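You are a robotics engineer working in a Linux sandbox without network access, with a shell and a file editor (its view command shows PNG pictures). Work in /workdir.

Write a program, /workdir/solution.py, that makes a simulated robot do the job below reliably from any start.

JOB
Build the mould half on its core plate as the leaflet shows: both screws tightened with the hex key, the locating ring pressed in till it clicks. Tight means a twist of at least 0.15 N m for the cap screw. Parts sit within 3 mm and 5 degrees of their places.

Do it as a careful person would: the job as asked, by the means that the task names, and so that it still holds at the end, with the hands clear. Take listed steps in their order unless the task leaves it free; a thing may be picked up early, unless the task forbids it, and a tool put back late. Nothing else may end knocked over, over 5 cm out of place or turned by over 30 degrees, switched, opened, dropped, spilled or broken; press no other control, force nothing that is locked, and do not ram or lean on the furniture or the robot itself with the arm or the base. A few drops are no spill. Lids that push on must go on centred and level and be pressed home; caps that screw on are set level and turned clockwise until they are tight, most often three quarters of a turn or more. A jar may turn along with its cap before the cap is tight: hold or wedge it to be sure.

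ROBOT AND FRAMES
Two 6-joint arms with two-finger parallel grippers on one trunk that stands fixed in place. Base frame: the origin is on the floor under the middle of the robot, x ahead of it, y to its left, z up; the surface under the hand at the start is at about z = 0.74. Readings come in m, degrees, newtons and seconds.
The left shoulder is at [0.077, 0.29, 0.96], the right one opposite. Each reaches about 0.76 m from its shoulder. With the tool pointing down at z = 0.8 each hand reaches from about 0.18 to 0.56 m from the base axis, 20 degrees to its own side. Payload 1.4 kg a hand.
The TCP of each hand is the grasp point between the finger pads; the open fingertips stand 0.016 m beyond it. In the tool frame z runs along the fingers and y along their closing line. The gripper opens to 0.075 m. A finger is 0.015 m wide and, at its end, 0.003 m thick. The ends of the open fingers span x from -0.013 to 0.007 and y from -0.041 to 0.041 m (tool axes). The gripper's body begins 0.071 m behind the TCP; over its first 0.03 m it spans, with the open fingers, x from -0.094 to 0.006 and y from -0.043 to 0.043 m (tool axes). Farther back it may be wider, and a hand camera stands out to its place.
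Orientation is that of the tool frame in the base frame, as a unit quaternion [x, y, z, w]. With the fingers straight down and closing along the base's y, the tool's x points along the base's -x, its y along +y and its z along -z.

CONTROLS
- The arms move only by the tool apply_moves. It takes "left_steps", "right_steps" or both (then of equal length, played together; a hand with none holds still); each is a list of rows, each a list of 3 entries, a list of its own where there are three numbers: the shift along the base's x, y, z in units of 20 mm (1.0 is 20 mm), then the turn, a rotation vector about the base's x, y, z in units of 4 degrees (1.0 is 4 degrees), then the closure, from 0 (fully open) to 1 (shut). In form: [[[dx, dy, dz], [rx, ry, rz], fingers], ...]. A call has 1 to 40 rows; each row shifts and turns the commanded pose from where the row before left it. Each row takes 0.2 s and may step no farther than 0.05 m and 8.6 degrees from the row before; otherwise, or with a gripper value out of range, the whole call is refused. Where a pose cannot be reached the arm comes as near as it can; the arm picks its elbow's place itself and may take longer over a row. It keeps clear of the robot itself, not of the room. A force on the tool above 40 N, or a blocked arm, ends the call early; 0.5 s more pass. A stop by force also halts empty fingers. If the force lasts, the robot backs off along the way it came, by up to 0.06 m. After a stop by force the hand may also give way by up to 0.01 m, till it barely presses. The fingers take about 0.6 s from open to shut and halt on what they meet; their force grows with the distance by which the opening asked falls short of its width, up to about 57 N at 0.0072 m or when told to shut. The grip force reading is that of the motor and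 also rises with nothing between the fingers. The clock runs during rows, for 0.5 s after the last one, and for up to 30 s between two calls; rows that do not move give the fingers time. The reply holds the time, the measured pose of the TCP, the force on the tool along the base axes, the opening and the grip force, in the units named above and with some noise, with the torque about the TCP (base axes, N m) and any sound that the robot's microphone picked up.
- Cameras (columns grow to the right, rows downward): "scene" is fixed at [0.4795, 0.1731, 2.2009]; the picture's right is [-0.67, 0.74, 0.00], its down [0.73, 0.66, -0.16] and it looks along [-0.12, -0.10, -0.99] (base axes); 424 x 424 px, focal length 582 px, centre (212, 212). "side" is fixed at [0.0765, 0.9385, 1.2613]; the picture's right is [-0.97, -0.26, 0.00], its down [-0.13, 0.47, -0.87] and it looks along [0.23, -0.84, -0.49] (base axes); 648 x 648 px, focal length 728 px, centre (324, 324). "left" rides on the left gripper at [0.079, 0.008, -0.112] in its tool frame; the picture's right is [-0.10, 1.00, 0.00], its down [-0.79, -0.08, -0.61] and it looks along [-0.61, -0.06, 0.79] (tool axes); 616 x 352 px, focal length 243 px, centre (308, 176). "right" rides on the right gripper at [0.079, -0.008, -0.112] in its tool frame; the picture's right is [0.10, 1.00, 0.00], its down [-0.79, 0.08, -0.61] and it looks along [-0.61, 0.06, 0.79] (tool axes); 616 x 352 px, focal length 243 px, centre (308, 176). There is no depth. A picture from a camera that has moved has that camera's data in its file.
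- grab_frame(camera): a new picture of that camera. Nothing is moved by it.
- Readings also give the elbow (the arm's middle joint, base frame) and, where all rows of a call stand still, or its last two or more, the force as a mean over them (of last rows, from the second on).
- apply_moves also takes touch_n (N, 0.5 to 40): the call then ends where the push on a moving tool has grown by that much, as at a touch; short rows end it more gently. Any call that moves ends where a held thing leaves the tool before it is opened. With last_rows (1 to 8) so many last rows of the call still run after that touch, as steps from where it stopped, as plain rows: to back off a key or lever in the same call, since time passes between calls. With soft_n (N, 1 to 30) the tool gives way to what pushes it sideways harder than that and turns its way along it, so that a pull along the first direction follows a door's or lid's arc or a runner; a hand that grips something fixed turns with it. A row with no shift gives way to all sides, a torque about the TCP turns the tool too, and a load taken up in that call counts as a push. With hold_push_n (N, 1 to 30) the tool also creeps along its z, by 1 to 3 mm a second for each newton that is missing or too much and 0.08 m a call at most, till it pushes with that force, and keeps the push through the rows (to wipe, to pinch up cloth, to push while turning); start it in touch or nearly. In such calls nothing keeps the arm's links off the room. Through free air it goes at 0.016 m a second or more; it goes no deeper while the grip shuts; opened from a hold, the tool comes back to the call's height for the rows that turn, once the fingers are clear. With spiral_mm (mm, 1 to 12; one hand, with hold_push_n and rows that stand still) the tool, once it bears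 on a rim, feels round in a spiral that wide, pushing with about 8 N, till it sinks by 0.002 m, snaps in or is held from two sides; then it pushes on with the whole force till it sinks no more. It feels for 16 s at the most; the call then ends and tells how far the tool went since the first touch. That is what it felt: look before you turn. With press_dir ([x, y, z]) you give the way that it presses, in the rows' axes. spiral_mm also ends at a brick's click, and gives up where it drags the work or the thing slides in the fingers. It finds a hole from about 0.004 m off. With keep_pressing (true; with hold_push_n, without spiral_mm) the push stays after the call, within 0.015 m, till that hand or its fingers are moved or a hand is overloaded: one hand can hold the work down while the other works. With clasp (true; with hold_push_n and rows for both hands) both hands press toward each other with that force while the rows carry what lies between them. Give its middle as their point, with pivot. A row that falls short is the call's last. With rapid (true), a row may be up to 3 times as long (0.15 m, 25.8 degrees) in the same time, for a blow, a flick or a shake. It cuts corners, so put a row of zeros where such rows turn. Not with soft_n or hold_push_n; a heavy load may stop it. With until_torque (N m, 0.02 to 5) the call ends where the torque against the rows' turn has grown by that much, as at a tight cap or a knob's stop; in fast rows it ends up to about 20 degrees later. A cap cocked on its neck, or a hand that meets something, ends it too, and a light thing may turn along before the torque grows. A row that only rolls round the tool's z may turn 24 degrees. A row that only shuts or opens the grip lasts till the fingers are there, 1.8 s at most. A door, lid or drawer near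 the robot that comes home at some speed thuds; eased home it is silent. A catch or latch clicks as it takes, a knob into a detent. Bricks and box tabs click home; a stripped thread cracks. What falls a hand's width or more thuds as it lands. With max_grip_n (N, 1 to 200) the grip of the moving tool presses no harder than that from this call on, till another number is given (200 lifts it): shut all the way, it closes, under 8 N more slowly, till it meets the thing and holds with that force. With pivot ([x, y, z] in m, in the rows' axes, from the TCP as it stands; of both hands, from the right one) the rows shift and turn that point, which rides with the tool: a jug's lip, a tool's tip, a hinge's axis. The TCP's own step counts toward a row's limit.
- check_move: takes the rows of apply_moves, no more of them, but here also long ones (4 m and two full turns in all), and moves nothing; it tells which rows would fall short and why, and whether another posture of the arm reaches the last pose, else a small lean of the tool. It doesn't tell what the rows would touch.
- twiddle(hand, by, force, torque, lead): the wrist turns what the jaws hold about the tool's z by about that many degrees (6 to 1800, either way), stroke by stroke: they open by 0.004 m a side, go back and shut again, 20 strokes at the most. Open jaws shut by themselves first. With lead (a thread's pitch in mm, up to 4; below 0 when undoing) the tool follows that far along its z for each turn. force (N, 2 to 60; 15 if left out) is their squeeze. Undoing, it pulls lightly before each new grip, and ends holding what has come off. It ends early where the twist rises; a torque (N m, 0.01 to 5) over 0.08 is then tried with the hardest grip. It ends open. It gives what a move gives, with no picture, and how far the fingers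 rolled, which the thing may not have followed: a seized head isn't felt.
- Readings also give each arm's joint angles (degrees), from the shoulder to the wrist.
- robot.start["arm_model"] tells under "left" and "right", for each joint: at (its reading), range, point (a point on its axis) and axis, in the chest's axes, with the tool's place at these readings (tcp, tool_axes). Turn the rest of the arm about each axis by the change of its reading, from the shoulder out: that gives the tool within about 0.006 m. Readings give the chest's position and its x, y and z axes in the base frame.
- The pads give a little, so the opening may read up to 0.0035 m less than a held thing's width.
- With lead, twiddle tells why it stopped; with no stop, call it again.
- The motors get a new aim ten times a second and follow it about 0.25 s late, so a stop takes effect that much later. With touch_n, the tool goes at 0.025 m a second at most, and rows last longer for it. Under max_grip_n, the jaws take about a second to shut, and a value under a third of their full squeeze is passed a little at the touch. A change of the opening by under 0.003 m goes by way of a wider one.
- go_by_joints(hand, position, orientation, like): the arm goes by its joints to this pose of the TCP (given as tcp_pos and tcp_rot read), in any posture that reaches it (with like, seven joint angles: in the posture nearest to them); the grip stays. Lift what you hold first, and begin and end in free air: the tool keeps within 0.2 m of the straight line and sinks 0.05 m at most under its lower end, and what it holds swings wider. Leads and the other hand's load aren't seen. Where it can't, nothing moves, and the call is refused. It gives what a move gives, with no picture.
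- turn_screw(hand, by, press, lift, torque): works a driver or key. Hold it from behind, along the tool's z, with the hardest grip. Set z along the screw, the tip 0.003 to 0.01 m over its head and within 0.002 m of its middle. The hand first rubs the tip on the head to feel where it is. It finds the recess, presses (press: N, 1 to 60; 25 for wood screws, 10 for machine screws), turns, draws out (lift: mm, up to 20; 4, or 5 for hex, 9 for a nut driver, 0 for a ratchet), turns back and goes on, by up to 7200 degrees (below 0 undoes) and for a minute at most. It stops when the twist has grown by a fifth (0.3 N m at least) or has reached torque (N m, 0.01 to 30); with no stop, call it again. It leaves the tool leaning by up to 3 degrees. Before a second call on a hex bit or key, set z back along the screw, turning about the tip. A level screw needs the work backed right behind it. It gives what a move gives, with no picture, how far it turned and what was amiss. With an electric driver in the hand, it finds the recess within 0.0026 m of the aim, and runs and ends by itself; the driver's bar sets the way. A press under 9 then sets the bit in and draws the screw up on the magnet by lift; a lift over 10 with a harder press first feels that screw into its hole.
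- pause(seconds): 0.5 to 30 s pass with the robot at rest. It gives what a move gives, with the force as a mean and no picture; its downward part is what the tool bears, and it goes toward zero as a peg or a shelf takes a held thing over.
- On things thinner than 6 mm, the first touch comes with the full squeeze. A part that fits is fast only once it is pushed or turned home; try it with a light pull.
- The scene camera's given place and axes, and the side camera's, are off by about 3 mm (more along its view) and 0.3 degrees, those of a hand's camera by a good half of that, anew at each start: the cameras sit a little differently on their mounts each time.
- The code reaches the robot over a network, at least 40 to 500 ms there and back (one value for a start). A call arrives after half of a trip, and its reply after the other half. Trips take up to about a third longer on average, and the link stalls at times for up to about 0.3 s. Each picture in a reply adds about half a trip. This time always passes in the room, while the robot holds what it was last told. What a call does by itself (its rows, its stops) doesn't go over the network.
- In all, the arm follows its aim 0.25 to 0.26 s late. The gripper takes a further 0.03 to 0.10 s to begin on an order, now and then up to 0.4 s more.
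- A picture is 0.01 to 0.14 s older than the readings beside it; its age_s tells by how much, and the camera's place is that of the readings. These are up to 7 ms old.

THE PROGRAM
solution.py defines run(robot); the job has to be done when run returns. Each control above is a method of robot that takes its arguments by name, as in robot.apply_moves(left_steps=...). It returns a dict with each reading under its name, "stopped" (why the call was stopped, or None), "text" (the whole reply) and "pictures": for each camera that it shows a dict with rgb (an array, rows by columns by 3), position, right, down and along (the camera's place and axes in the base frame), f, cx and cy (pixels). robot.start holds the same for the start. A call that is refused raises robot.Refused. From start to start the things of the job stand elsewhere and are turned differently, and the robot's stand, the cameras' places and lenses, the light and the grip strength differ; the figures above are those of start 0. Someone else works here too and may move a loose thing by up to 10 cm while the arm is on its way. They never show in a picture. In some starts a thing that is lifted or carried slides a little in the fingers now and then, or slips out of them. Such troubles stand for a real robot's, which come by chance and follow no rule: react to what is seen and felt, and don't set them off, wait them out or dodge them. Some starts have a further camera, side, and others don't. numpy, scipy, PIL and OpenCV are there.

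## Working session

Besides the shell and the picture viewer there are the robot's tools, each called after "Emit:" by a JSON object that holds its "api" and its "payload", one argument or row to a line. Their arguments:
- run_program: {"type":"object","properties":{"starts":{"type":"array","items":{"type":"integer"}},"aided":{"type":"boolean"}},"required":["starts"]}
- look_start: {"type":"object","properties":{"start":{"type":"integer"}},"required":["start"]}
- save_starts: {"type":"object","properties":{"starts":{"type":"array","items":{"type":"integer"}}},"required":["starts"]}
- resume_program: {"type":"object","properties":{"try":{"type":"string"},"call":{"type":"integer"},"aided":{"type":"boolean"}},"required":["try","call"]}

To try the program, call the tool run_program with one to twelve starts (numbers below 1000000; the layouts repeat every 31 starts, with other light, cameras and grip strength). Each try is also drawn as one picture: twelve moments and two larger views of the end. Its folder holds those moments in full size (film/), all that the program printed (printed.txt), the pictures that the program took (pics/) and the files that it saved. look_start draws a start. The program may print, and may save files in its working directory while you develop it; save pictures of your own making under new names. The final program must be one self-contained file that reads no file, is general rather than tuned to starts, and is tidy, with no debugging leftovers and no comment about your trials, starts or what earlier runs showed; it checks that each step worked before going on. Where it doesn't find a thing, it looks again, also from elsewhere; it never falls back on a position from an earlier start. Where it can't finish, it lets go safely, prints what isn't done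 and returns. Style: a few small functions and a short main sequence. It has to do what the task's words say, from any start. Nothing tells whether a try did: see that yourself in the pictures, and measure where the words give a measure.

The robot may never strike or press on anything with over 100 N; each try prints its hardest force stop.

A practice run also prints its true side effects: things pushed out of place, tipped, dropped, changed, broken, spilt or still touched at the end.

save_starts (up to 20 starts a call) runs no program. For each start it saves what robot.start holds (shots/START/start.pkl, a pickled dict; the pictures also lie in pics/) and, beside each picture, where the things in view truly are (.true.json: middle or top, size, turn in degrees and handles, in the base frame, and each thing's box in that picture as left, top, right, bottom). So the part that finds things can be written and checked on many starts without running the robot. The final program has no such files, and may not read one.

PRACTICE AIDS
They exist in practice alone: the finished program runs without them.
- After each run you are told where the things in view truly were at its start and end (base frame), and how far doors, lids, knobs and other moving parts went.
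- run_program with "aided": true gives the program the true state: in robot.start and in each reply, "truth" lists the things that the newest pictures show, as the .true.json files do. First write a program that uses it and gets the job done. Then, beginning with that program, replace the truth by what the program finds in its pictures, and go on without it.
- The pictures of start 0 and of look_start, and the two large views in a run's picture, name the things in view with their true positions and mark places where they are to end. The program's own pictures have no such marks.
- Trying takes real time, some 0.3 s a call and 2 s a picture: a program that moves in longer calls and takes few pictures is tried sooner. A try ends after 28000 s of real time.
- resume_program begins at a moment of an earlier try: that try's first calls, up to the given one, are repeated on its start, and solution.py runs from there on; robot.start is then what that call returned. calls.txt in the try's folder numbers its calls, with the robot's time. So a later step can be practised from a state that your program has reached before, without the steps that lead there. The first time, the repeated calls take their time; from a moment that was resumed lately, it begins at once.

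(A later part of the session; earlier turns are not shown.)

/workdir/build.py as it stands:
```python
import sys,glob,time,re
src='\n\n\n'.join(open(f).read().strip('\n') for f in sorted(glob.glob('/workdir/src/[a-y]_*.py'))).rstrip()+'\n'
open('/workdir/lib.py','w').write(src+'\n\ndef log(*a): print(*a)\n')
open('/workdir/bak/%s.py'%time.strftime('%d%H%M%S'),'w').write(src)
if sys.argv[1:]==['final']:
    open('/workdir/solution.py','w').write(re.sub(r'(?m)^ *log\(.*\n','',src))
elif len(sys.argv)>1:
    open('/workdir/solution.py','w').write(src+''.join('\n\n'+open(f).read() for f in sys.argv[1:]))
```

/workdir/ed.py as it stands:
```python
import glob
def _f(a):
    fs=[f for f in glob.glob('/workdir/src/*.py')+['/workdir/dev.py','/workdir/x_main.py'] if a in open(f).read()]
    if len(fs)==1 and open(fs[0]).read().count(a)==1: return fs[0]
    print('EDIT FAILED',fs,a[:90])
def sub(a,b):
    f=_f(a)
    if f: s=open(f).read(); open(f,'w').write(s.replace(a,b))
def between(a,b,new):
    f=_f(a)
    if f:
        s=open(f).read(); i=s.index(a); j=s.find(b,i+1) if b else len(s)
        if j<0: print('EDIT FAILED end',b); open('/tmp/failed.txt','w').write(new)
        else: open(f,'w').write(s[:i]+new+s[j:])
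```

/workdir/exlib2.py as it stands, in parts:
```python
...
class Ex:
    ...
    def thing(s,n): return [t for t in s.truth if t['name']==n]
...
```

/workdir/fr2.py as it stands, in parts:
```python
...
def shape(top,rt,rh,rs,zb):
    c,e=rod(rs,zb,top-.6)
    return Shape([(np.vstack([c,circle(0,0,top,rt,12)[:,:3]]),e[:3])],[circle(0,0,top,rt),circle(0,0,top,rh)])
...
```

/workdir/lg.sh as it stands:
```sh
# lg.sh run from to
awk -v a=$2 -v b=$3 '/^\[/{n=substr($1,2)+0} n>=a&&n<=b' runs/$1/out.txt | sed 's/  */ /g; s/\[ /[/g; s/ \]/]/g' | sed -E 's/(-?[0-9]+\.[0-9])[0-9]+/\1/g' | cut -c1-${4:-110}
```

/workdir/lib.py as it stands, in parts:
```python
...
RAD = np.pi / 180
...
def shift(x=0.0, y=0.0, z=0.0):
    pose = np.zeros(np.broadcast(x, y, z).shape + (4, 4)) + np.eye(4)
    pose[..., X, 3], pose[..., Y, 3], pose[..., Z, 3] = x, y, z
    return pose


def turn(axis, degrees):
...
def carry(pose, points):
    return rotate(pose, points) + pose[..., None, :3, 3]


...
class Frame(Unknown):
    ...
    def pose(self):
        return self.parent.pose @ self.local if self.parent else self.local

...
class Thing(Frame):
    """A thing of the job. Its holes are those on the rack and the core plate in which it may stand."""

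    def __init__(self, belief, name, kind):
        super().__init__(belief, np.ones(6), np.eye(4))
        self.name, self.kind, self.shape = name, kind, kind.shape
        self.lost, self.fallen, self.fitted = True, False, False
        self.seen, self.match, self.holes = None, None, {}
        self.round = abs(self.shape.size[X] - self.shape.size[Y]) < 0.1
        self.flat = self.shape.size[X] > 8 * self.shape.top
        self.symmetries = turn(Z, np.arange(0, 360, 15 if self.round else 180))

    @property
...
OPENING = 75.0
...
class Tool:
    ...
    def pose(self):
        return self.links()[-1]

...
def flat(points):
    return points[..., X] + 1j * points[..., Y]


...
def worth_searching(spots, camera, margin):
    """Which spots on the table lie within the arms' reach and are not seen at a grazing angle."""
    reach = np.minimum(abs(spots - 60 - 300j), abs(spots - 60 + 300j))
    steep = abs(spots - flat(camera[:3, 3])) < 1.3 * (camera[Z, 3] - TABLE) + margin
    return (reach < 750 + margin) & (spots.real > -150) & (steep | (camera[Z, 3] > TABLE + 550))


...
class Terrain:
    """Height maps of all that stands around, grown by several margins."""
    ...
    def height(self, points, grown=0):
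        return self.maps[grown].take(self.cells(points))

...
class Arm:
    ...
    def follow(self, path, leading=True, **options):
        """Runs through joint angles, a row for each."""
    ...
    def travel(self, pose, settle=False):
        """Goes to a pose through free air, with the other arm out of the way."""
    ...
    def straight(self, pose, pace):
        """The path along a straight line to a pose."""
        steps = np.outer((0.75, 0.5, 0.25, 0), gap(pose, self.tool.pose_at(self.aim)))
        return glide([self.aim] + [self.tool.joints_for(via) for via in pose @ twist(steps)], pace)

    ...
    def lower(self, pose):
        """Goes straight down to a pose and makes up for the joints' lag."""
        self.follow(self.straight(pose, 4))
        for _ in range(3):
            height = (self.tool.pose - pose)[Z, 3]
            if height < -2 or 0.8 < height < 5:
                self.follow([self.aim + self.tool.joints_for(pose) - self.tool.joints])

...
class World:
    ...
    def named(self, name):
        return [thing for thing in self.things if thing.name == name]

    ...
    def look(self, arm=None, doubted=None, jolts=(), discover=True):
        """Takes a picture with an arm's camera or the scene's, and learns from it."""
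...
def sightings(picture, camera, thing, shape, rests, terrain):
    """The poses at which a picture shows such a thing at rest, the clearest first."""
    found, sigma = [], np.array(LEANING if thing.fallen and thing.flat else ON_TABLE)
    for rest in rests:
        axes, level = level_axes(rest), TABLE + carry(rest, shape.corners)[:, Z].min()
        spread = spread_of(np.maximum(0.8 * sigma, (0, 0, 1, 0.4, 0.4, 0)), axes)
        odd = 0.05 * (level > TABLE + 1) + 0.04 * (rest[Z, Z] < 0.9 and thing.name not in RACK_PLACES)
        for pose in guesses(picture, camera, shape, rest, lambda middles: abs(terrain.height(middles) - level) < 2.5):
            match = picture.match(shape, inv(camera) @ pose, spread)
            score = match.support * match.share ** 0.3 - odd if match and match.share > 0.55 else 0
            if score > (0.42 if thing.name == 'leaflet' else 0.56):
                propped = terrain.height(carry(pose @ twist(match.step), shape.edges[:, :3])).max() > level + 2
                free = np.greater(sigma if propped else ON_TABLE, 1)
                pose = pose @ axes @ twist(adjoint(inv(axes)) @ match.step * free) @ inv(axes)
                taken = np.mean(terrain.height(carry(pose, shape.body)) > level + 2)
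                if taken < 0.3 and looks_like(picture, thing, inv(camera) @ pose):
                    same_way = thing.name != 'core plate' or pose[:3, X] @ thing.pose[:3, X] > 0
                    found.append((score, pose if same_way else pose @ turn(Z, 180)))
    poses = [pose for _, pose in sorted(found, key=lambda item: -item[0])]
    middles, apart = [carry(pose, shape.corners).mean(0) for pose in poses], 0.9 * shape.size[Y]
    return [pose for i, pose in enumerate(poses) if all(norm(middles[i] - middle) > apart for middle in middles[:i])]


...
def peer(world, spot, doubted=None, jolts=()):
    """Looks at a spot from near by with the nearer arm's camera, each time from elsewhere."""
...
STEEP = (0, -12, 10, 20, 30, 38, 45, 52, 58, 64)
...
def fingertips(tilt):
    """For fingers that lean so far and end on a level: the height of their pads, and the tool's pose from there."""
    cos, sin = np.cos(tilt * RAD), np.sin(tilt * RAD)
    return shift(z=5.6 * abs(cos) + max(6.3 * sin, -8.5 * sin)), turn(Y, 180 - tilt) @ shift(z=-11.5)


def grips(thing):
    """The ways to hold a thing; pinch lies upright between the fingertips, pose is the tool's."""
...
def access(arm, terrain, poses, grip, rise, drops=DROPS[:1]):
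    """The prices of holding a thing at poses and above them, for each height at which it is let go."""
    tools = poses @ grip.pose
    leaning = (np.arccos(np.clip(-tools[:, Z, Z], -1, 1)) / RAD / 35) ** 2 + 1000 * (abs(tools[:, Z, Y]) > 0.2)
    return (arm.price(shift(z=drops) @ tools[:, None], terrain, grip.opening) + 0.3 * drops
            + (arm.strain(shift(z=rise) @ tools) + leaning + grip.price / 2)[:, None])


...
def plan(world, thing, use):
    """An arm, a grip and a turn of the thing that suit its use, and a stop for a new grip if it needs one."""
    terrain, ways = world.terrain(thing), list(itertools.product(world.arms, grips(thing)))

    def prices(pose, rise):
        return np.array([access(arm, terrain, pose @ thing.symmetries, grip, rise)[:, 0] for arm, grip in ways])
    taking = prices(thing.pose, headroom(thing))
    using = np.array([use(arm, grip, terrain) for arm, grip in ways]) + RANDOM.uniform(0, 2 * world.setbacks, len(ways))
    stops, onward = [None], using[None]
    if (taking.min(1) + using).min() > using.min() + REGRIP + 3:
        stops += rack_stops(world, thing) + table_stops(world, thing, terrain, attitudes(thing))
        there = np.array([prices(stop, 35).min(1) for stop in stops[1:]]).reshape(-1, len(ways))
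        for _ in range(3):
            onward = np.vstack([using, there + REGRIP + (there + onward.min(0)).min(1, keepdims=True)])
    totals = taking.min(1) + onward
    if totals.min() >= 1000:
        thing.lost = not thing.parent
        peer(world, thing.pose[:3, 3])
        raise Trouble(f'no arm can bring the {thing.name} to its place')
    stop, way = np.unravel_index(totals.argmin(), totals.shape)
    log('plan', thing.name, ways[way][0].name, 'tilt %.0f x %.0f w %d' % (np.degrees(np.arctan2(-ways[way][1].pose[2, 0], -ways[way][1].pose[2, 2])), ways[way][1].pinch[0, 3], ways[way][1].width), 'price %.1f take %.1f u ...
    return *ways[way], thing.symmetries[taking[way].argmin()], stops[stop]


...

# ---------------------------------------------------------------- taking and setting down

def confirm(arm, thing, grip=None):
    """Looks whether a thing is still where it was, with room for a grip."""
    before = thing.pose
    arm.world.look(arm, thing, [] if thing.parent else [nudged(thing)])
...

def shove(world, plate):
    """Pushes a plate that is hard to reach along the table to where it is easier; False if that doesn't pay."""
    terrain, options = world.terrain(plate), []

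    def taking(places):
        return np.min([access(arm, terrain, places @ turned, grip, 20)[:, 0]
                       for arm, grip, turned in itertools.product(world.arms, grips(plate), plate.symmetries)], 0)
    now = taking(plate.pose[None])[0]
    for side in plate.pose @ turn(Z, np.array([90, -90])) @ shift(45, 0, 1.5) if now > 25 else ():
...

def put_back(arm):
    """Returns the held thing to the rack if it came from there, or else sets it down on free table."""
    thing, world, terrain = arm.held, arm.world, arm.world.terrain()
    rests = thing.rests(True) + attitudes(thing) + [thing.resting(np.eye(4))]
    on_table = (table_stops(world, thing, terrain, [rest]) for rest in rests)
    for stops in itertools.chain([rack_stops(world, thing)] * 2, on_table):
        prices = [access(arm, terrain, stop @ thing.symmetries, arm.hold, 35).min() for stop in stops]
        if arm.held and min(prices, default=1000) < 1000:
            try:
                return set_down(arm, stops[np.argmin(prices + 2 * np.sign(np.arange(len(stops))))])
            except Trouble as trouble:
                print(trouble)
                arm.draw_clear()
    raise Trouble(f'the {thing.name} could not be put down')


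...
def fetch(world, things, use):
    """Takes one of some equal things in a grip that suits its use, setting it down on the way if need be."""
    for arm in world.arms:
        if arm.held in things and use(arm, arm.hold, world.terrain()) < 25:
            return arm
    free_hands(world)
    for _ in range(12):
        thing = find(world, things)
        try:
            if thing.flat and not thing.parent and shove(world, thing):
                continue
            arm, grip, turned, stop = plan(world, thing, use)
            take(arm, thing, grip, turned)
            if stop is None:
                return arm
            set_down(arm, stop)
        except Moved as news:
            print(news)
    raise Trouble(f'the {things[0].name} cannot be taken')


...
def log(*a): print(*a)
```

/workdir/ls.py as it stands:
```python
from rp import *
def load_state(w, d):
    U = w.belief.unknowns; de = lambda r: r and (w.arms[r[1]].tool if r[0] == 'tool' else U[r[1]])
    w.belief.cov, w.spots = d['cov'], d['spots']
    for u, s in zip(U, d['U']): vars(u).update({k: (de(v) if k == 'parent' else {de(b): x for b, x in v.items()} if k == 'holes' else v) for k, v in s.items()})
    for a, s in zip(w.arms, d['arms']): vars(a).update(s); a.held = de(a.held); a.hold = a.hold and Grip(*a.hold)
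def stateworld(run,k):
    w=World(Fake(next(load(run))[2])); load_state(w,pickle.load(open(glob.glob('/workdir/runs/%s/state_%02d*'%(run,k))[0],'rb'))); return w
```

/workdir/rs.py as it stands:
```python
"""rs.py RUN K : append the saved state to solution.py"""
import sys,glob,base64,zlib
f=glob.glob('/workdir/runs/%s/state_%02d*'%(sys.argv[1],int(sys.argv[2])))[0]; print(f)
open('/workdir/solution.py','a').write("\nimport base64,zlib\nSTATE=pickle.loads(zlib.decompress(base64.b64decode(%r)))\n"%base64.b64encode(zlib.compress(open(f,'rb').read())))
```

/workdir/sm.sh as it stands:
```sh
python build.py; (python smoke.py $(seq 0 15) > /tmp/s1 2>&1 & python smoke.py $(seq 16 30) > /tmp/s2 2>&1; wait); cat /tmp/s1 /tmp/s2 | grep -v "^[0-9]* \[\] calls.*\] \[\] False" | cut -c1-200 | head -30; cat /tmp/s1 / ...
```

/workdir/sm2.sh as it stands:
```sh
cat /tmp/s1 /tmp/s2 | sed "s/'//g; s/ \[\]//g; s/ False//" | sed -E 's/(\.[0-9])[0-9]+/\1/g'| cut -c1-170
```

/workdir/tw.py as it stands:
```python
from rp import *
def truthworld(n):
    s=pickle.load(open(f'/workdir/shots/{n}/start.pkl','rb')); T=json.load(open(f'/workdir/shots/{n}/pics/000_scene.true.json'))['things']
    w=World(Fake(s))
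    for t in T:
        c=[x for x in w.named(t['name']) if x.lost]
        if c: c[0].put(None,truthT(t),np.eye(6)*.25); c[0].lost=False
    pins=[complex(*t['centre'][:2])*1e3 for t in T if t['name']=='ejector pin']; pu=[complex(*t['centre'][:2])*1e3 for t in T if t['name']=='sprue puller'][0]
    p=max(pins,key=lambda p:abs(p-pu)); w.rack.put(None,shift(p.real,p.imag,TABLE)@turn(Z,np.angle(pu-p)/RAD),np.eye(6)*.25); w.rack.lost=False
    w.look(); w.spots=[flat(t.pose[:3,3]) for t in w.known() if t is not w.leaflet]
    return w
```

View /workdir/v/a.png

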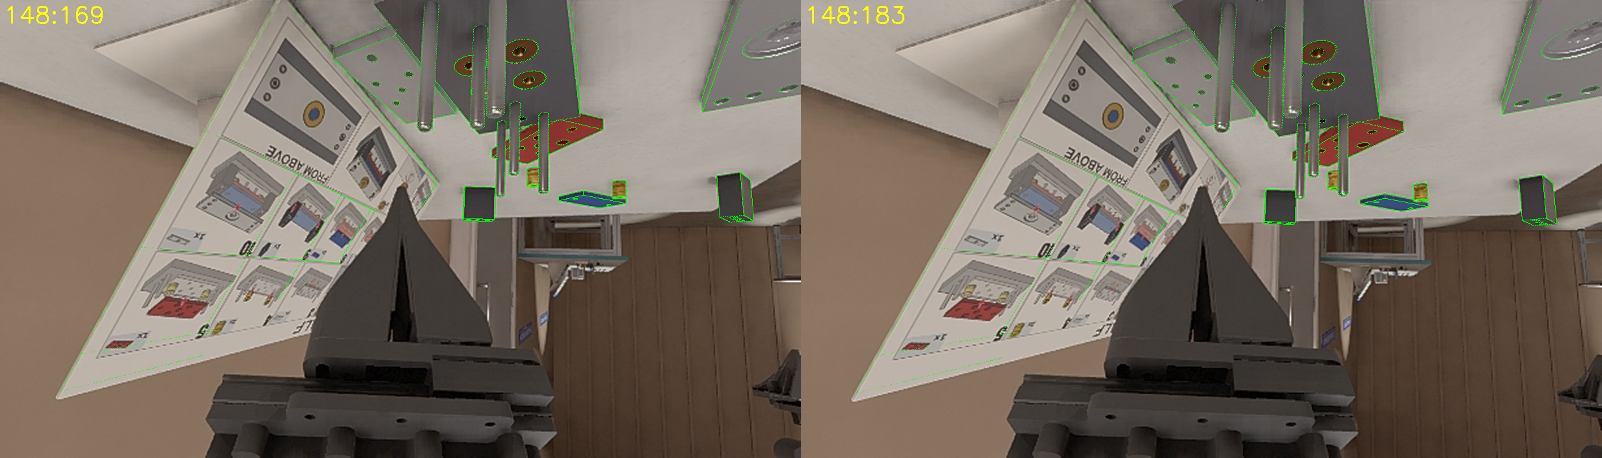

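```bash
cd /workdir && python - <<'E'
from ed import *
between("def shove(world, plate):","def put_back(arm):",'''def taking(world, thing, terrain, places):
    """The lowest price of taking a thing, for each of some places."""
    poses = (places[:, None] @ thing.symmetries).reshape(-1, 4, 4)
    prices = [access(arm, terrain, poses, grip, 20) for arm, grip in itertools.product(world.arms, grips(thing))]
    return np.min(prices, 0).reshape(len(places), -1).min(1)


def pushes(world, thing, terrain):
    """For each side of a thing: the price of taking it after the best push from there, and the fingertips' way."""
    corners, edges = carry(thing.pose, thing.shape.corners), carry(thing.pose, thing.shape.edges[:, :3])
    heading = np.angle(max(flat(thing.pose[:3, :3].T), key=abs)) / RAD
    middle = shift(*corners.mean(0)[:2], corners[:, Z].min() + 1.5)
    for side in middle @ turn(Z, heading + np.arange(0, 360, 90)):
        way = side @ shift(carry(inv(side), corners)[:, X].max() + 17 - np.arange(0, 150, 5))
        moves = way[:-3] @ inv(way[0])
        close, blocked = ((terrain.height(carry(moves, points), grown) > middle[Z, 3]).any(1).cumsum() > 0
                          for points, grown in ((edges, 1), (0.88 * edges + 0.12 * corners.mean(0), 0)))
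        prices = taking(world, thing, terrain, moves @ thing.pose) + 15 * close + 1000 * blocked
        prices = np.convolve(prices + np.arange(len(moves)) / 10, (0.5, 0.5), 'valid')
        if prices.min() < 500:
            yield prices.min(), way[:prices.argmin() + 4]


def shove(world, thing):
    """Pushes a thing that is hard to take along the table to where it is easier; False if that doesn't pay."""
    terrain, options = world.terrain(thing), []
    now = taking(world, thing, terrain, thing.pose[None])[0]
    for price, way in pushes(world, thing, terrain) if now > (25 if thing.flat else 999) else ():
        for arm, yaw, tilt in itertools.product(world.arms, range(0, 360, 30), STEEP + (-25, -35, -45)):
            poses, opening = way @ turn(Z, yaw) @ np.matmul(*fingertips(tilt)), 40 * (thing.flat and yaw % 180 == 0)
            hindrance = arm.price(np.r_[shift(z=35) @ poses[:1], poses], terrain, opening).max()
            if hindrance < 1000 and arm.price(poses[:1], world.terrain(), opening)[0] < 1000:
                options.append((price + hindrance / 3 + abs(tilt) / 30 + 15 * (not opening), arm, poses, opening))
    price, arm, poses, opening = min(options, key=lambda option: option[0], default=(now, None, None, 0))
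    if price > min(now, 1000) - 12:
        return False
    log('shove', len(poses), now, price, poses[-1][:2, 3] - poses[0][:2, 3], arm.name, opening, poses[0][:3, 1:])
    arm.closure = 1 - opening / OPENING
    arm.travel(shift(z=35) @ poses[0], settle=True)
    confirm(arm, thing)
    arm.lower(poses[0])
    arm.follow(arm.straight(poses[-1], 4))
    arm.follow(arm.straight(shift(z=45) @ poses[-3], 8))
    thing.lost = True
    world.look(arm)
    return True


''')
sub("            if thing.flat and not thing.parent and shove(world, thing):","            if (thing.flat or thing.fallen) and not thing.parent and shove(world, thing):")
sub("""        thing.lost = not thing.parent
        peer(world, thing.pose[:3, 3])
""","""        thing.lost = not thing.parent
        thing.mirages += [] if worth_searching(flat(thing.pose[:3, 3]), world.overhead.pose, -100) else [thing.pose]
        peer(world, thing.pose[:3, 3])
""")
E
cp bak/final_026.py /tmp/old.py; python build.py; cat > t20.py <<'E'
from ls import *
import lib,time
w=stateworld('027_start148',6)
p=w.named('support plate')[0]; p.lost=False; print(p.pose[:3,3])
lib.log=print
class E(Exception): pass
def tr(*a,**k): raise E
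for a in w.arms: a.travel=tr
t=time.time()
print([(round(a,1),len(b),(b[-1]-b[0])[:2,3].round()) for a,b in pushes(w,p,w.terrain(p))])
try: print(shove(w,p))
except E: pass
print(time.time()-t)
E
python t20.py
```

```text
[602.22 -42.12 740.01]
[(100.2, 29, array([  -1., -140.]))]
False
1.353348731994629
```

```bash
cd /workdir && cat >> t20.py <<'E'
ter=w.terrain(p)
d=np.arange(0,260,20)
for s in (-1,1): print(s,taking(w,p,ter,shift(0,s*d)@p.pose).round())
flatT=Terrain([])
for s in (-1,1): print('free',s,taking(w,p,flatT,shift(0,s*d)@p.pose).round())
for a in range(-60,61,15): print(a,taking(w,p,ter,shift(0,np.array([-160,-120,-80,0,80,120,160]))@p.pose@turn(Z,a)).round())
for arm in w.arms:
  print(arm.name,[round(min(arm.price((shift(602,y,741.5)@turn(Z,np.arange(0,360,30))@np.matmul(*fingertips(t))),ter,0).min() for t in STEEP+(-25,-35,-45))) for y in range(-160,161,20)])
m=ter.maps[0].astype(float); im=np.clip((m-740)*3+(m>740)*60,0,255).astype('u1'); im=cv2.cvtColor(im,cv2.COLOR_GRAY2BGR)
cv2.polylines(im,[cv2.convexHull((carry(p.pose,p.shape.corners)[:,:2]-ter.CORNER).astype('i4'))],True,(0,0,255),2)
cv2.imwrite('v/a.png',im[550:1450,500:1150].transpose(1,0,2)[::-1,::-1])
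E
python t20.py
```

```text
[602.22 -42.12 740.01]
[(100.2, 29, array([  -1., -140.]))]
False
1.2970421314239502
-1 [1019. 1019. 1020. 1023. 1026.   87.   84.   82.   85.   87. 2001. 2001. 2001.]
1 [1019. 1020. 1022. 1024. 1026. 1031. 1046. 1097. 2001. 2001. 2001. 2001. 2001.]
free -1 [  37.   35.   33.   32.   35.   39.   44.   72.   85.   87. 2001. 2001. 2001.]
free 1 [  37.   47.   86. 1024. 1026. 1031. 1046. 1097. 2001. 2001. 2001. 2001. 2001.]
-60 [   3. 1009. 1010.   10.   34.   11.    5.]
-45 [   4.    6. 1010. 1010. 1011.   14.   38.]
-30 [  16.    9. 1010. 1010. 1011. 1012.   18.]
-15 [  16.   15.   16. 1011. 1012. 1013. 1016.]
0 [  85.   84. 1026. 1019. 1026. 1046. 2001.]
15 [2001. 1024. 1018. 1013.   10.    4.    4.]
30 [   8. 1016. 1013. 1012.   10.    3.    2.]
45 [   5.   23. 1012. 1011. 1010.    2.    1.]
60 [   4.    5. 1010.   26.   16.    2.    1.]
left [1000, 1000, 1000, 1000, 6, 8, 5, 4, 1000, 1, 0, 0, 0, 0, 0, 0, 0]
right [1, 3, 3, 1, 1, 1, 1, 3, 3, 1000, 1000, 19, 6, 1000, 1000, 17, 1000]
```

View /workdir/v/a.png

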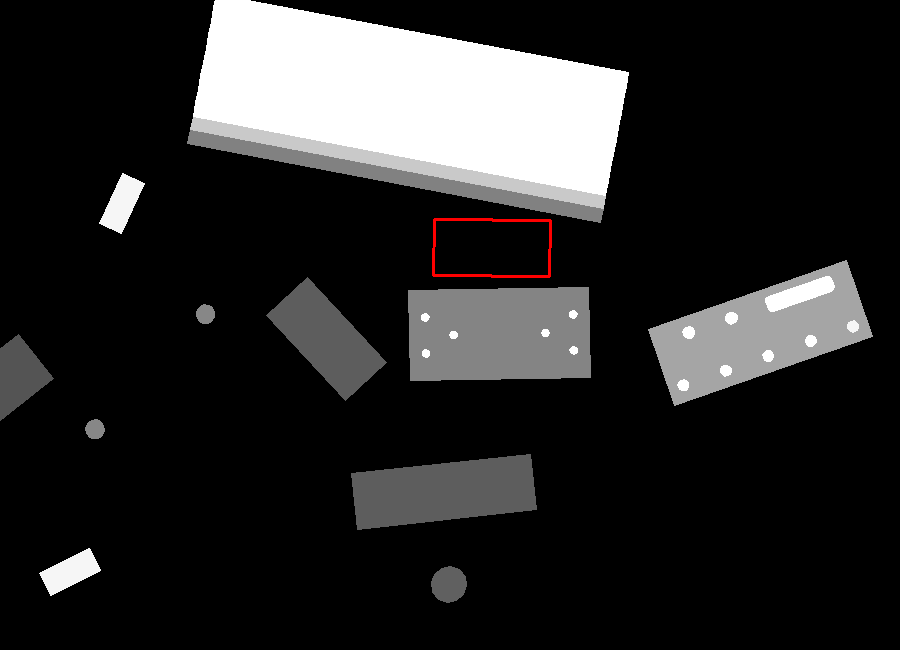

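```bash
cd /workdir && python - <<'E'
from ed import *
between("def pushes(world, thing, terrain):","    price, arm, poses, opening = min(options",'''def veering(depth, width, aside, count):
    """The turns, step by step, of a thing of these half measures that is pushed off its middle."""
    angles = [0]
    for _ in range(count - 1):
        lever = complex(depth, aside) * np.exp(1j * angles[-1])
        angles.append(angles[-1] + PUSH_STEP * lever.imag / ((depth ** 2 + width ** 2) / 3 + abs(lever) ** 2))
    return np.degrees(angles)


def pushes(world, thing, terrain):
    """The ways to push a thing: the price of taking it afterwards, the fingertips' way and their opening."""
    corners, edges = carry(thing.pose, thing.shape.corners), carry(thing.pose, thing.shape.edges[:, :3])
    heading = np.angle(max(flat(thing.pose[:3, :3].T), key=abs)) / RAD
    middle = shift(*corners.mean(0)[:2], corners[:, Z].min() + 1.5)
    for side, aside in itertools.product(middle @ turn(Z, heading + np.arange(0, 360, 90)), (0, 0.45, -0.45)):
        depth, width, _ = carry(inv(side), corners).max(0)
        way = side @ shift(depth + 2 - PUSH_STEP * np.arange(-3, 27), aside * width)
        moves = way[3:] @ turn(Z, veering(depth, width, aside * width, 27)) @ inv(way[3])
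        close, blocked = ((terrain.height(carry(moves, points), grown) > middle[Z, 3]).any(1).cumsum() > 0
                          for points, grown in ((edges, 1), (0.88 * edges + 0.12 * corners.mean(0), 0)))
        prices = taking(world, thing, terrain, moves @ thing.pose) + 15 * close + 1000 * blocked
        prices = np.convolve(prices + np.arange(len(moves)) / 10 + 15 * bool(aside), (0.5, 0.5), 'valid')
        for length in {prices.argmin(), np.argmax(prices < prices.min() + 10)} if prices.min() < 500 else ():
            yield prices[length], way[:length + 4], 0 if aside else min(40, round(width))


def shove(world, thing):
    """Pushes a thing that is hard to take along the table to where it is easier; False if that doesn't pay."""
    terrain, with_thing, options = world.terrain(thing), world.terrain(), []
    now = taking(world, thing, terrain, thing.pose[None])[0]
    for price, way, opening in pushes(world, thing, terrain) if now > (25 if thing.flat else 999) else ():
        yaws = range(0, 360, 180 if opening else 30)
        for arm, yaw, tilt in itertools.product(world.arms, yaws, STEEP + (-25, -35, -45)):
            poses = way @ turn(Z, yaw) @ np.matmul(*fingertips(tilt))
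            if arm.price(shift(z=[0, 35]) @ poses[0], with_thing, opening).max() < 1000:
                hindrance = arm.price(poses, terrain, opening).max()
                total = price + hindrance / (1 if hindrance >= 1000 else 3) + abs(tilt) / 30
                options.append((total, arm, poses, opening))
''')
sub("# ---------------------------------------------------------------- taking and setting down\n","# ---------------------------------------------------------------- taking and setting down\n\nPUSH_STEP = 5\n\n")
sub("""        thing.mirages += [] if worth_searching(flat(thing.pose[:3, 3]), world.overhead.pose, -100) else [thing.pose]
""","""        if not worth_searching(flat(thing.pose[:3, 3]), world.overhead.pose, -130):
            thing.mirages.append(thing.pose[:3, 3])
""")
sub("        self.seen, self.match, self.holes = None, None, {}","        self.seen, self.match, self.holes, self.mirages = None, None, {}, []")
sub('''    """A thing of the job. Its holes are those on the rack and the core plate in which it may stand."""''',
'''    """A thing of the job.

    Its holes are those in which it may stand; its mirages are far places where it was seen but could not be taken.
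    """''')
sub("""            if score > (0.42 if thing.name == 'leaflet' else 0.56):""","""            score -= 0.08 * sum(norm(pose[:3, 3] - spot) < 100 for spot in thing.mirages)
            if score > (0.42 if thing.name == 'leaflet' else 0.56):""")
E
python build.py; head -12 t20.py | sed 's/for a,b in pushes/for a,b,_ in pushes/' > t21.py; echo 'print(time.time()-t)' >> t21.py; python t21.py; python smoke.py 6 26; grep -n "spacer" runs/027_start144/out.txt | head -8 | cut -c1-120
```

```text
[602.22 -42.12 740.01]
[(100.2, 29, array([  -1., -140.])), (104.9, 21, array([  -1., -100.]))]
False
2.8871119022369385
6 [] calls 635 relays 2 ['r20x0w16', 'l64x0w16', 126, 126, 'r20x0w16'] [('shove', 18, 2000.6921074643687, 3.2996393860693987)] False
26 [] calls 569 relays 0 ['r58x0w16', 66, 126] [('shove', 17, 1017.7198371898601, 3.0248295254862594)] False
9:[1]   found spacer block  [435.88 375.55 740.  ] 1.0 [0.65 1.   0.33]
16:[4]   found spacer block  [492.89 898.02 740.  ] 1.0 [0.6 1.  0.3]
142:[381] === STEP 16 install spacer block t=831
143:[381] plan spacer block left tilt 38 x 0 w 24 price 10.0 take 3.9 use 6.2 
151:[408] === STEP 17 install spacer block t=890
153:no arm can bring the spacer block to its place
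154:[420]   found spacer block  [492.3  891.76 740.  ] 1.0 [0.59 1.   0.87]
156:no arm can bring the spacer block to its place
```

```bash
cd /workdir && cat > t22.py <<'E'
from ls import *
w=world=stateworld('027_start148',6)
thing=w.named('support plate')[0]; thing.lost=False; terrain=w.terrain(thing)
corners, edges = carry(thing.pose, thing.shape.corners), carry(thing.pose, thing.shape.edges[:, :3])
heading = np.angle(max(flat(thing.pose[:3, :3].T), key=abs)) / RAD
middle = shift(*corners.mean(0)[:2], corners[:, Z].min() + 1.5)
for side, aside in itertools.product(middle @ turn(Z, heading + np.arange(0, 360, 90)), (0, .15,-.15,.25,-.25,0.45, -0.45)):
    depth, width, _ = carry(inv(side), corners).max(0)
    if depth<40: continue
    way = side @ shift(depth + 2 - PUSH_STEP * np.arange(-3, 27), aside * width)
    v=veering(depth, width, aside * width, 27)
    moves = way[3:] @ turn(Z, v) @ inv(way[3])
    close, blocked = ((terrain.height(carry(moves, points), grown) > middle[Z, 3]).any(1).cumsum() > 0
                      for points, grown in ((edges, 1), (0.88 * edges + 0.12 * corners.mean(0), 0)))
    print(side[:2,0].round(),aside,v[::6].round(),(~close).sum(),(~blocked).sum(),taking(world, thing, terrain, moves @ thing.pose)[::3].round())
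E
python t22.py
```

```text
[-0. -1.] 0 [0. 0. 0. 0. 0.] 27 27 [1019. 1020. 1021. 1023. 1025. 1027. 1030. 1036. 1054.]
[-0. -1.] 0.15 [ 0.  2.  4.  8. 13.] 23 25 [1019. 1023. 1027. 1020.   21.   12.    8.    5.    5.]
[-0. -1.] -0.15 [  0.  -2.  -4.  -8. -13.] 27 27 [1019. 1018. 1017. 1017. 1016. 1016. 1016. 1016. 1016.]
[-0. -1.] 0.25 [ 0.  3.  7. 13. 21.] 17 25 [1019. 1025. 1022. 1015.   18.    9.    8.    5.    3.]
[-0. -1.] -0.25 [  0.  -3.  -7. -13. -21.] 25 27 [1019. 1017. 1016. 1015. 1014. 1014. 1014. 1014. 1014.]
[-0. -1.] 0.45 [ 0.  5. 12. 22. 35.] 8 12 [1019. 1026. 1016. 1013. 1012.   16.    7.    7.    5.]
[-0. -1.] -0.45 [  0.  -5. -12. -22. -35.] 16 20 [1019. 1016. 1014. 1013. 1013. 1013.   21. 1012. 1012.]
[0. 1.] 0 [0. 0. 0. 0. 0.] 4 27 [1019. 1019. 1019. 1021. 1022. 1024.   87.   85.   83.]
[0. 1.] 0.15 [ 0.  2.  4.  8. 13.] 3 8 [1019. 1024. 1041. 1045. 2001. 2001. 2001. 2001. 2001.]
[0. 1.] -0.15 [  0.  -2.  -4.  -8. -13.] 13 27 [1019. 1016. 1015. 1014. 1013. 1012.   18.   16.   17.]
[0. 1.] 0.25 [ 0.  3.  7. 13. 21.] 3 7 [1019. 1031. 1029. 1043. 1034. 1030. 1026. 1024. 1023.]
[0. 1.] -0.25 [  0.  -3.  -7. -13. -21.] 8 15 [1019. 1015. 1014. 1013. 1012. 1011. 1011.   16.   13.]
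[0. 1.] 0.45 [ 0.  5. 12. 22. 35.] 2 5 [1019. 1053. 1029. 1023. 1020. 1019. 1018. 1018. 1018.]
[0. 1.] -0.45 [  0.  -5. -12. -22. -35.] 5 9 [1019. 1014. 1013. 1012. 1011. 1010. 1010. 1010.   14.]
```

```bash
cd /workdir && python - <<'E'
from ed import *
sub("""    for side, aside in itertools.product(middle @ turn(Z, heading + np.arange(0, 360, 90)), (0, 0.45, -0.45)):
""","""    sides = middle @ turn(Z, heading + np.arange(0, 360, 90))
    for side, aside in itertools.product(sides, (0, 0.2, -0.2, 0.5, -0.5)[:1 if thing.round else 5]):
""")
E
python build.py; python t21.py; echo "CAP[0]=90" > x_cap.py; python build.py dev.py x_cap.py x_main.py; python rs.py 027_start148 6
```

```text
[602.22 -42.12 740.01]
[(23.0, 24, array([  1., 115.])), (28.1, 17, array([ 1., 80.])), (100.2, 29, array([  -1., -140.])), (104.9, 21, array([  -1., -100.])), (48.5, 20, array([ -1., -95.])), (46.5, 24, array([  -1., -115.]))]
shove 17 1019.1055208578418 32.046280227750934 [ 0.77 80.  ] right 0 [[   0.01    0.5   601.35]
 [   1.     -0.   -117.12]
 [   0.     -0.87  759.45]]
5.15841817855835
/workdir/runs/027_start148/state_06_195.pkl
```

Emit:
{"api": "resume_program", "payload": {
  "try": "027_start148",
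  "call": 195
}}

```text
start 148: the program ran to its end; ended at 688 s after 93 calls; force stops 0; side effects: mh keeper is still touched; picture: runs/028_start148/film.png
truly, at the start (base frame, m): core plate middle [0.512, -0.047, 0.787], turned 91.0 degrees; support plate middle [0.35, 0.239, 0.745], turned -61.0 degrees; pin retainer middle [0.507, 0.125, 0.746], turned 43.0 degrees; ejector plate middle [0.454, 0.461, 0.744], turned -52.0 degrees; clamp plate middle [0.354, 0.008, 0.746], turned -84.0 degrees; core insert middle [0.39, -0.122, 0.751], turned 38.0 degrees; ejector pin middle [0.461, -0.231, 0.78], turned -71.0 degrees; core insert middle [0.683, -0.291, 0.751], turned -78.0 degrees; ejector pin middle [0.475, -0.274, 0.78], turned -71.0 degrees; core insert middle [0.37, -0.231, 0.751], turned 73.0 degrees; ejector pin middle [0.49, -0.316, 0.78], turned -71.0 degrees; core insert middle [0.273, -0.047, 0.751], turned -92.0 degrees; ejector pin middle [0.505, -0.359, 0.78], turned -71.0 degrees; sprue puller middle [0.52, -0.401, 0.774], turned -71.0 degrees; return spring middle [0.531, 0.246, 0.753], turned 21.0 degrees; spacer block middle [0.641, 0.328, 0.771], turned -115.0 degrees
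truly, at the end (base frame, m): core plate middle [0.512, -0.047, 0.787], turned 91.0 degrees; support plate middle [0.598, -0.039, 0.745], turned 89.0 degrees; pin retainer middle [0.407, 0.177, 0.759], turned 57.0 degrees; ejector plate middle [0.454, 0.461, 0.744], turned -52.0 degrees; clamp plate middle [0.354, 0.008, 0.746], turned -84.0 degrees; core insert middle [0.528, -0.03, 0.752], turned 155.0 degrees; ejector pin middle [0.461, -0.231, 0.78], turned -71.0 degrees; core insert middle [0.496, -0.031, 0.752], turned -22.0 degrees; ejector pin middle [0.475, -0.274, 0.78], turned -71.0 degrees; core insert middle [0.496, -0.065, 0.752], turned 155.0 degrees; ejector pin middle [0.49, -0.316, 0.78], turned -71.0 degrees; core insert middle [0.528, -0.064, 0.752], turned -157.0 degrees; ejector pin middle [0.505, -0.359, 0.78], turned -71.0 degrees; sprue puller middle [0.52, -0.401, 0.774], turned -71.0 degrees; return spring middle [0.51, -0.001, 0.777], turned 40.0 degrees; spacer block middle [0.641, 0.328, 0.771], turned -115.0 degrees
```

```bash
cd /workdir && sh lg.sh 028_start148 0 90 130 | grep -v "sink to" | head -36
```

```text
[0] === STEP 7 install return spring t=458
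[0] plan return spring left tilt 45 x 0 w 19 price 4.4 take 2.0 use 2.5 
[3] not support plate core plate [515.5 -49.9 764.0] 1.0 None
[5] not support plate core plate [515.5 -49.9 764.0] 1.0 None
[7] not support plate core plate [515.5 -49.9 764.0] 1.0 None
[9] not support plate core plate [515.6 -49.9 764.0] 1.0 None
[11] width 18.2 [0.6 0.1 -0.0 -0.0 0.1 0.3]
[13] not support plate core plate [515.5 -50.0 764.0] 1.0 None
[13] hold True [0.6 0.6 6.4] [1.5 -0.1 0.8 -0.1 -0.7 -0.]
[15] not support plate core plate [515.6 -49.8 764.0] 1.0 [0.1 0.1 0.6]
[17] not support plate core plate [515.6 -49.7 764.0] 1.0 [0.1 0.3 6.6]
[19] not support plate core plate [515.5 -49.7 764.0] 1.0 [0.1 0.3 0.2]
[26] not support plate core plate [515.5 -49.6 764.0] 1.0 [0.1 0.3 6.1]
[26] left False [0.2 0.9 0.9] [0. 0. 0. 0. 0. 0.]
[29] not support plate core plate [515.5 -49.7 764.0] 1.0 [0.2 0.9 4.0]
[29] peered False [0.2 0.9 0.6] [0. 0. 0. 0. 0. 0.]
[31] not support plate core plate [515.5 -49.7 764.0] 1.0 [0.0 0.8 0.3]
[31] found support plate [601.9 -42.0 740.0] 1.0 [0.8 0.6 0.4]
[31] peered False [0.3 0.7 0.2] [0. 0. 0. 0. 0. 0.]
[33] jolt return spring [-0.4 -1.1 -9.8 0.2 0.1 -0.0] [0.3 0.7]
[33] found return spring core plate [516.1 -96.0 763.5] 1.0 [0.7 0.9 7.2]
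[33] === STEP 8 install return spring t=546
[33] plan return spring left tilt 45 x 0 w 19 price 8.3 take 1.7 use 1.9 
[42] width 18.9 [0.2 -1.2 -0.1 -0.2 0.0 -0.0]
[44] hold True [0.7 0.6 2.3] [0.6 0.1 0.5 0.3 -0.7 0.]
[55] left False [0.2 0.6 2.0] [0. 0. 0. 0. 0. 0.]
[58] peered False [0.4 0.9 0.6] [0. 0. 0. 0. 0. 0.]
[60] peered True [0.3 0.8 0.0] [-0. -0.0 -0.0 0.0 -0.0 -0.]
[60] === STEP 9 install pin retainer t=612
[60] plan pin retainer left tilt 20 x 0 w 56 price 11.2 take 0.6 use 1.6 RELAY [415.9 182.4 740.]
[67] width 55.9 [0.3 0.5 -1.4 -0.1 -0.0 0.1]
[71] jolt pin retainer [0.1 -0.0 -2.8 -0.1 -0.0 0.0] [0.5 0.8]
[71] hold True [0.8 0.9 1.2] [0.1 -0.0 -2.8 -0.1 -0.0 0.0]
[73] jolt pin retainer [0.1 0.0 -4.9 0.2 0.1 0.0] [0.1 0.8]
[73] hold True [0.8 0.9 0.9] [0.0 0.0 -4.9 0.2 0.1 0.0]
[80] left True [0.9 0.8 4.6] [0.5 -0.2 -0.0 0. 0. 0.0]
```

```bash
cd /workdir && echo "STATE['step']=5" >> solution.py
```

```text
(no output)
```

Emit:
{"api": "resume_program", "payload": {
  "try": "027_start148",
  "call": 195
}}

```text
start 148: the program ran to its end; ended at 691 s after 93 calls; force stops 0; side effects: mh spring1 is still touched; picture: runs/029_start148/film.png
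truly, at the start (base frame, m): core plate middle [0.512, -0.047, 0.787], turned 91.0 degrees; support plate middle [0.35, 0.239, 0.745], turned -61.0 degrees; pin retainer middle [0.507, 0.125, 0.746], turned 43.0 degrees; ejector plate middle [0.454, 0.461, 0.744], turned -52.0 degrees; clamp plate middle [0.354, 0.008, 0.746], turned -84.0 degrees; core insert middle [0.39, -0.122, 0.751], turned 38.0 degrees; ejector pin middle [0.461, -0.231, 0.78], turned -71.0 degrees; core insert middle [0.683, -0.291, 0.751], turned -78.0 degrees; ejector pin middle [0.475, -0.274, 0.78], turned -71.0 degrees; core insert middle [0.37, -0.231, 0.751], turned 73.0 degrees; ejector pin middle [0.49, -0.316, 0.78], turned -71.0 degrees; core insert middle [0.273, -0.047, 0.751], turned -92.0 degrees; ejector pin middle [0.505, -0.359, 0.78], turned -71.0 degrees; sprue puller middle [0.52, -0.401, 0.774], turned -71.0 degrees; return spring middle [0.531, 0.246, 0.753], turned 21.0 degrees; spacer block middle [0.641, 0.328, 0.771], turned -115.0 degrees
truly, at the end (base frame, m): core plate middle [0.512, -0.047, 0.787], turned 91.0 degrees; support plate middle [0.512, -0.048, 0.769], turned -89.0 degrees; pin retainer middle [0.507, 0.125, 0.746], turned 43.0 degrees; ejector plate middle [0.454, 0.461, 0.744], turned -52.0 degrees; clamp plate middle [0.354, 0.008, 0.746], turned -84.0 degrees; core insert middle [0.528, -0.03, 0.752], turned 155.0 degrees; ejector pin middle [0.461, -0.231, 0.78], turned -71.0 degrees; core insert middle [0.496, -0.031, 0.752], turned -22.0 degrees; ejector pin middle [0.475, -0.274, 0.78], turned -71.0 degrees; core insert middle [0.496, -0.065, 0.752], turned 155.0 degrees; ejector pin middle [0.49, -0.316, 0.78], turned -71.0 degrees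; core insert middle [0.528, -0.064, 0.752], turned -157.0 degrees; ejector pin middle [0.505, -0.359, 0.78], turned -71.0 degrees; sprue puller middle [0.52, -0.401, 0.774], turned -71.0 degrees; return spring middle [0.531, 0.246, 0.753], turned 21.0 degrees; spacer block middle [0.641, 0.328, 0.771], turned -115.0 degrees
```

```bash
cd /workdir && sh lg.sh 029_start148 0 90 130 | grep -v "sink to\| not supp" | head -26
```

```text
[0] === STEP 6 install support plate t=458
[15] found support plate [602.2 -42.1 740.0] 1.0 [0.9 0.6 0.4]
[15] shove 16 1020.7 35.4 [0.2 75.] right 0 [[0. 0.5 601.9]
 [1. -0. -117.1]
 [0. -0.8 759.4]]
[21] found support plate [596.6 11.2 740.0] 1.0 [0.9 0.7 0.3]
[21] shove 11 1013.8 25.0 [-4.7 49.7] right 0 [[-0.9 0.2 606.4]
 [0.4 0.5 -69.3]
 [0. -0.7 758.8]]
[29] found support plate [596.4 22.9 740.0] 1.0 [0.7 1. 0.2]
[29] plan support plate left tilt 52 x -40 w 56 price 32.5 take 10.9 use 2.7 RELAY [437.4 177.7 740.]
[38] width 55.5 [-0. -0.2 -0.6 0.1 0.2 0.0]
[40] hold True [0.9 0.9 33.7] [-1.2 -0.1 -6.1 0.1 6.1 0.0]
[53] left True [0.9 1. 0.6] [0.4 -1.8 -0.0 -0. 0.0 -0.2]
[53] plan support plate right tilt 38 x 0 w 56 price 6.3 take 1.9 use 2.7 
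[64] width 55.3 [-0.7 -2.4 -1.7 -0.0 -0.0 -0.2]
[79] left True [0.8 0.5 0.4] [-0.0 0.0 0.1 0.0 -0.1 -0.0]
[79] === STEP 7 install return spring t=656
[79] plan return spring left tilt 45 x 0 w 19 price 4.5 take 2.0 use 2.5 
[86] width 18.2 [0.4 1.3 -0.9 0.1 -0.3 0.1]
Traceback (most recent call last):
 File "solution.py", line 2047, in run
 try: main(r)
 ~~~~^^^
 File "solution.py", line 2014, in run
 while steps and persist(world, *steps[0][1:]):
```

```bash
cd /workdir && echo "CAP[0]=70" > x_cap.py; python build.py dev.py x_cap.py x_main.py; python rs.py 027_start144 16
```

```text
/workdir/runs/027_start144/state_16_408.pkl
```

Emit:
{"api": "resume_program", "payload": {
  "try": "027_start144",
  "call": 408
}}

```text
start 144: the program ran to its end; ended at 1053 s after 73 calls; force stops 0; side effects: none; picture: runs/030_start144/film.png
truly, at the start (base frame, m): core plate middle [0.544, -0.034, 0.787], turned -102.0 degrees; support plate middle [0.406, 0.154, 0.745], turned 21.0 degrees; pin retainer middle [0.389, 0.285, 0.746], turned 169.0 degrees; ejector plate middle [0.556, 0.224, 0.744], turned 126.0 degrees; clamp plate middle [0.4, -0.054, 0.746], turned 109.0 degrees; core insert middle [0.317, -0.479, 0.751], turned -13.0 degrees; ejector pin middle [0.506, -0.22, 0.78], turned -93.0 degrees; core insert middle [0.779, -0.278, 0.751], turned -177.0 degrees; ejector pin middle [0.503, -0.265, 0.78], turned -93.0 degrees; core insert middle [0.381, -0.197, 0.751], turned 95.0 degrees; ejector pin middle [0.501, -0.309, 0.78], turned -93.0 degrees; core insert middle [0.347, -0.275, 0.751], turned 138.0 degrees; ejector pin middle [0.498, -0.354, 0.78], turned -93.0 degrees; sprue puller middle [0.496, -0.399, 0.774],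 turned -93.0 degrees; return spring middle [0.316, 0.025, 0.753], turned 7.0 degrees; spacer block middle [0.679, 0.398, 0.771], turned 57.0 degrees
truly, at the end (base frame, m): core plate middle [0.544, -0.034, 0.787], turned -102.0 degrees; support plate middle [0.544, -0.033, 0.769], turned 78.0 degrees; pin retainer middle [0.544, -0.034, 0.806], turned -102.0 degrees; ejector plate middle [0.544, -0.034, 0.816], turned -102.0 degrees; clamp plate middle [0.543, -0.034, 0.832], turned 78.0 degrees; core insert middle [0.532, -0.014, 0.752], turned -31.0 degrees; ejector pin middle [0.532, -0.014, 0.777], turned -117.0 degrees; core insert middle [0.563, -0.02, 0.752], turned -156.0 degrees; ejector pin middle [0.563, -0.021, 0.777], turned -13.0 degrees; core insert middle [0.525, -0.047, 0.752], turned 112.0 degrees; ejector pin middle [0.524, -0.047, 0.777], turned -12.0 degrees; core insert middle [0.556, -0.054, 0.752], turned 111.0 degrees; ejector pin middle [0.555, -0.054, 0.777], turned -3.0 degrees; sprue puller middle [0.543, -0.034, 0.783], turned -102.0 degrees; return spring middle [0.535, -0.079, 0.787], turned 51.0 degrees; spacer block middle [0.528, -0.106, 0.795], turned 77.0 degrees
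```

```bash
cd /workdir && sh lg.sh 030_start144 0 70 130 | grep -v "sink to" | head -12; for s in 131 136 144 147; do echo == $s; awk '/STEP 23/,/STEP 24/' runs/027_start$s/out.txt | grep "left\|plan\|TROUB" | sed 's/  */ /g' | cut -c1-110; grep -B2 "STROKE.*True" runs/027_start$s/out.txt | grep twist | sed 's/  */ /g'; grep "screw ends" runs/027_start$s/out.txt | sed 's/  */ /g' | cut -c1-70; done; sh sm.sh >/dev/null; sh sm2.sh | awk '{print $1,$2,$3}' | tr '\n' ';'; python build.py final; python lint.py;  awk 'length>120' solution.py; python -c "import solution"
```

```text
[0] === STEP 17 install spacer block t=892
[2] TROUBLE
no arm can bring the spacer block to its place
[22] found spacer block [679.3 402.7 740.] 1.0 [0.7 1. 0.1]
[22] plan spacer block left tilt 64 x 0 w 24 price 12.8 take 4.2 use 2.1 
[24] confirm True [0.9 0.6 3.9] [0.7 -0.8 0.0 0.0 0. 0.0]
[30] width 23.6 [0.2 -0.9 -0.9 0.0 -0.0 -0.1]
[43] left True [0.7 0.3 1.3] [-0.1 -0.0 -0.2 -0.3 -0.2 -0.2]
[43] === STEP 18 install clamp plate t=989
[43] plan clamp plate right tilt 38 x 0 w 56 price 3.6 take 1.8 use 1.8 
[52] width 55.7 [-0.5 1.0 -0.8 0.2 0.1 -0.1]
[54] jolt clamp plate [-0.7 -0.1 -0.5 -0.0 -0.2 0.0] [0.6 0.7]
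== 131
[874] left True [0.78 0.74 2.14] [ 0.02 -0.17 -0.05 0.66 -0.32 -0.41]
[674] twist 59 [-0.06, 0.23, 0.29]
[675] twist 60 [-0.03, 0.25, 0.33]
[856] twist 113 [0.02, 0.23, 0.3]
[857] twist 114 [0.03, -0.05, 0.34]
[681] screw ends True [74.5 0.92 16.91] [0.77 0.31 0.89]
[863] screw ends True [-74.22 0.9 16.88] [0.83 0.22 0.81]
== 136
[1169] left True [0.77 0.68 1.43] [ 0.05 -0.18 0.1 0.48 0.24 0.07]
[1169] plan hex key right tilt 45 x 0 w 70 price 7.7 take 4.0 use 3.4 
[1190] left True [0.9 0.77 3.88] [-0.37 0.04 0.15 -0.29 -0.28 -0.94]
[919] twist 30 [0.02, -0.04, 0.31]
[920] twist 31 [0.05, -0.12, 0.41]
[1138] twist 67 [-0.02, 0.1, 0.29]
[1139] twist 68 [-0.05, 0.04, 0.38]
[926] screw ends True [74.65 -0.41 16.81] [0.8 0.31 0.56]
[1145] screw ends True [-74.03 -0.6 16.74] [0.73 0.3 0.08]
== 144
[1230] left True [0.94 0.68 4.77] [ 0.11 0.11 -0.41 -0.42 0.26 -0.06]
[1015] twist 39 [-0.08, 0.22, 0.32]
[1016] twist 40 [0.03, -0.09, 0.33]
[1210] twist 109 [0.04, 0.04, 0.31]
[1211] twist 110 [0.13, 0.21, 0.33]
[1022] screw ends True [76.46 -1.19 16.65] [0.83 0.31 6.66]
[1217] screw ends True [-74.81 -0.21 16.73] [0.82 0.31 1.35]
== 147
[1600] left True [0.92 0.7 0.49] [ 0.02 -0.09 -0.03 -0.21 -0.24 0.18]
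[1087] twist 77 [0.2, -0.07, 0.31]
[1088] twist 78 [0.12, -0.1, 0.37]
[1572] twist 24 [0.14, 0.14, 0.43]
[1094] screw ends True [75.3 -1.8 16.89] [0.72 0.31 3.42]
[1579] screw ends True [-73.34 0.19 16.69] [0.7 0.31 0.25]
0 calls 563;1 calls 568;2 calls 585;3 calls 565;4 calls 567;5 calls 564;6 calls 635;7 calls 581;8 calls 578;9 calls 561;10 calls 624;11 calls 582;12 calls 616;13 calls 569;14 calls 586;15 calls 585;16 calls 594;17 calls 609;18 calls 619;19 calls 560;20 calls 640;21 calls 585;22 calls 592;23 calls 581;24 calls 603;25 calls 586;26 calls 569;27 calls 569;28 calls 606;29 calls 636;30 calls 566;long guesses 27
long tighten 28
long look 27
long track 27
store only []
blank3 0 False False
```

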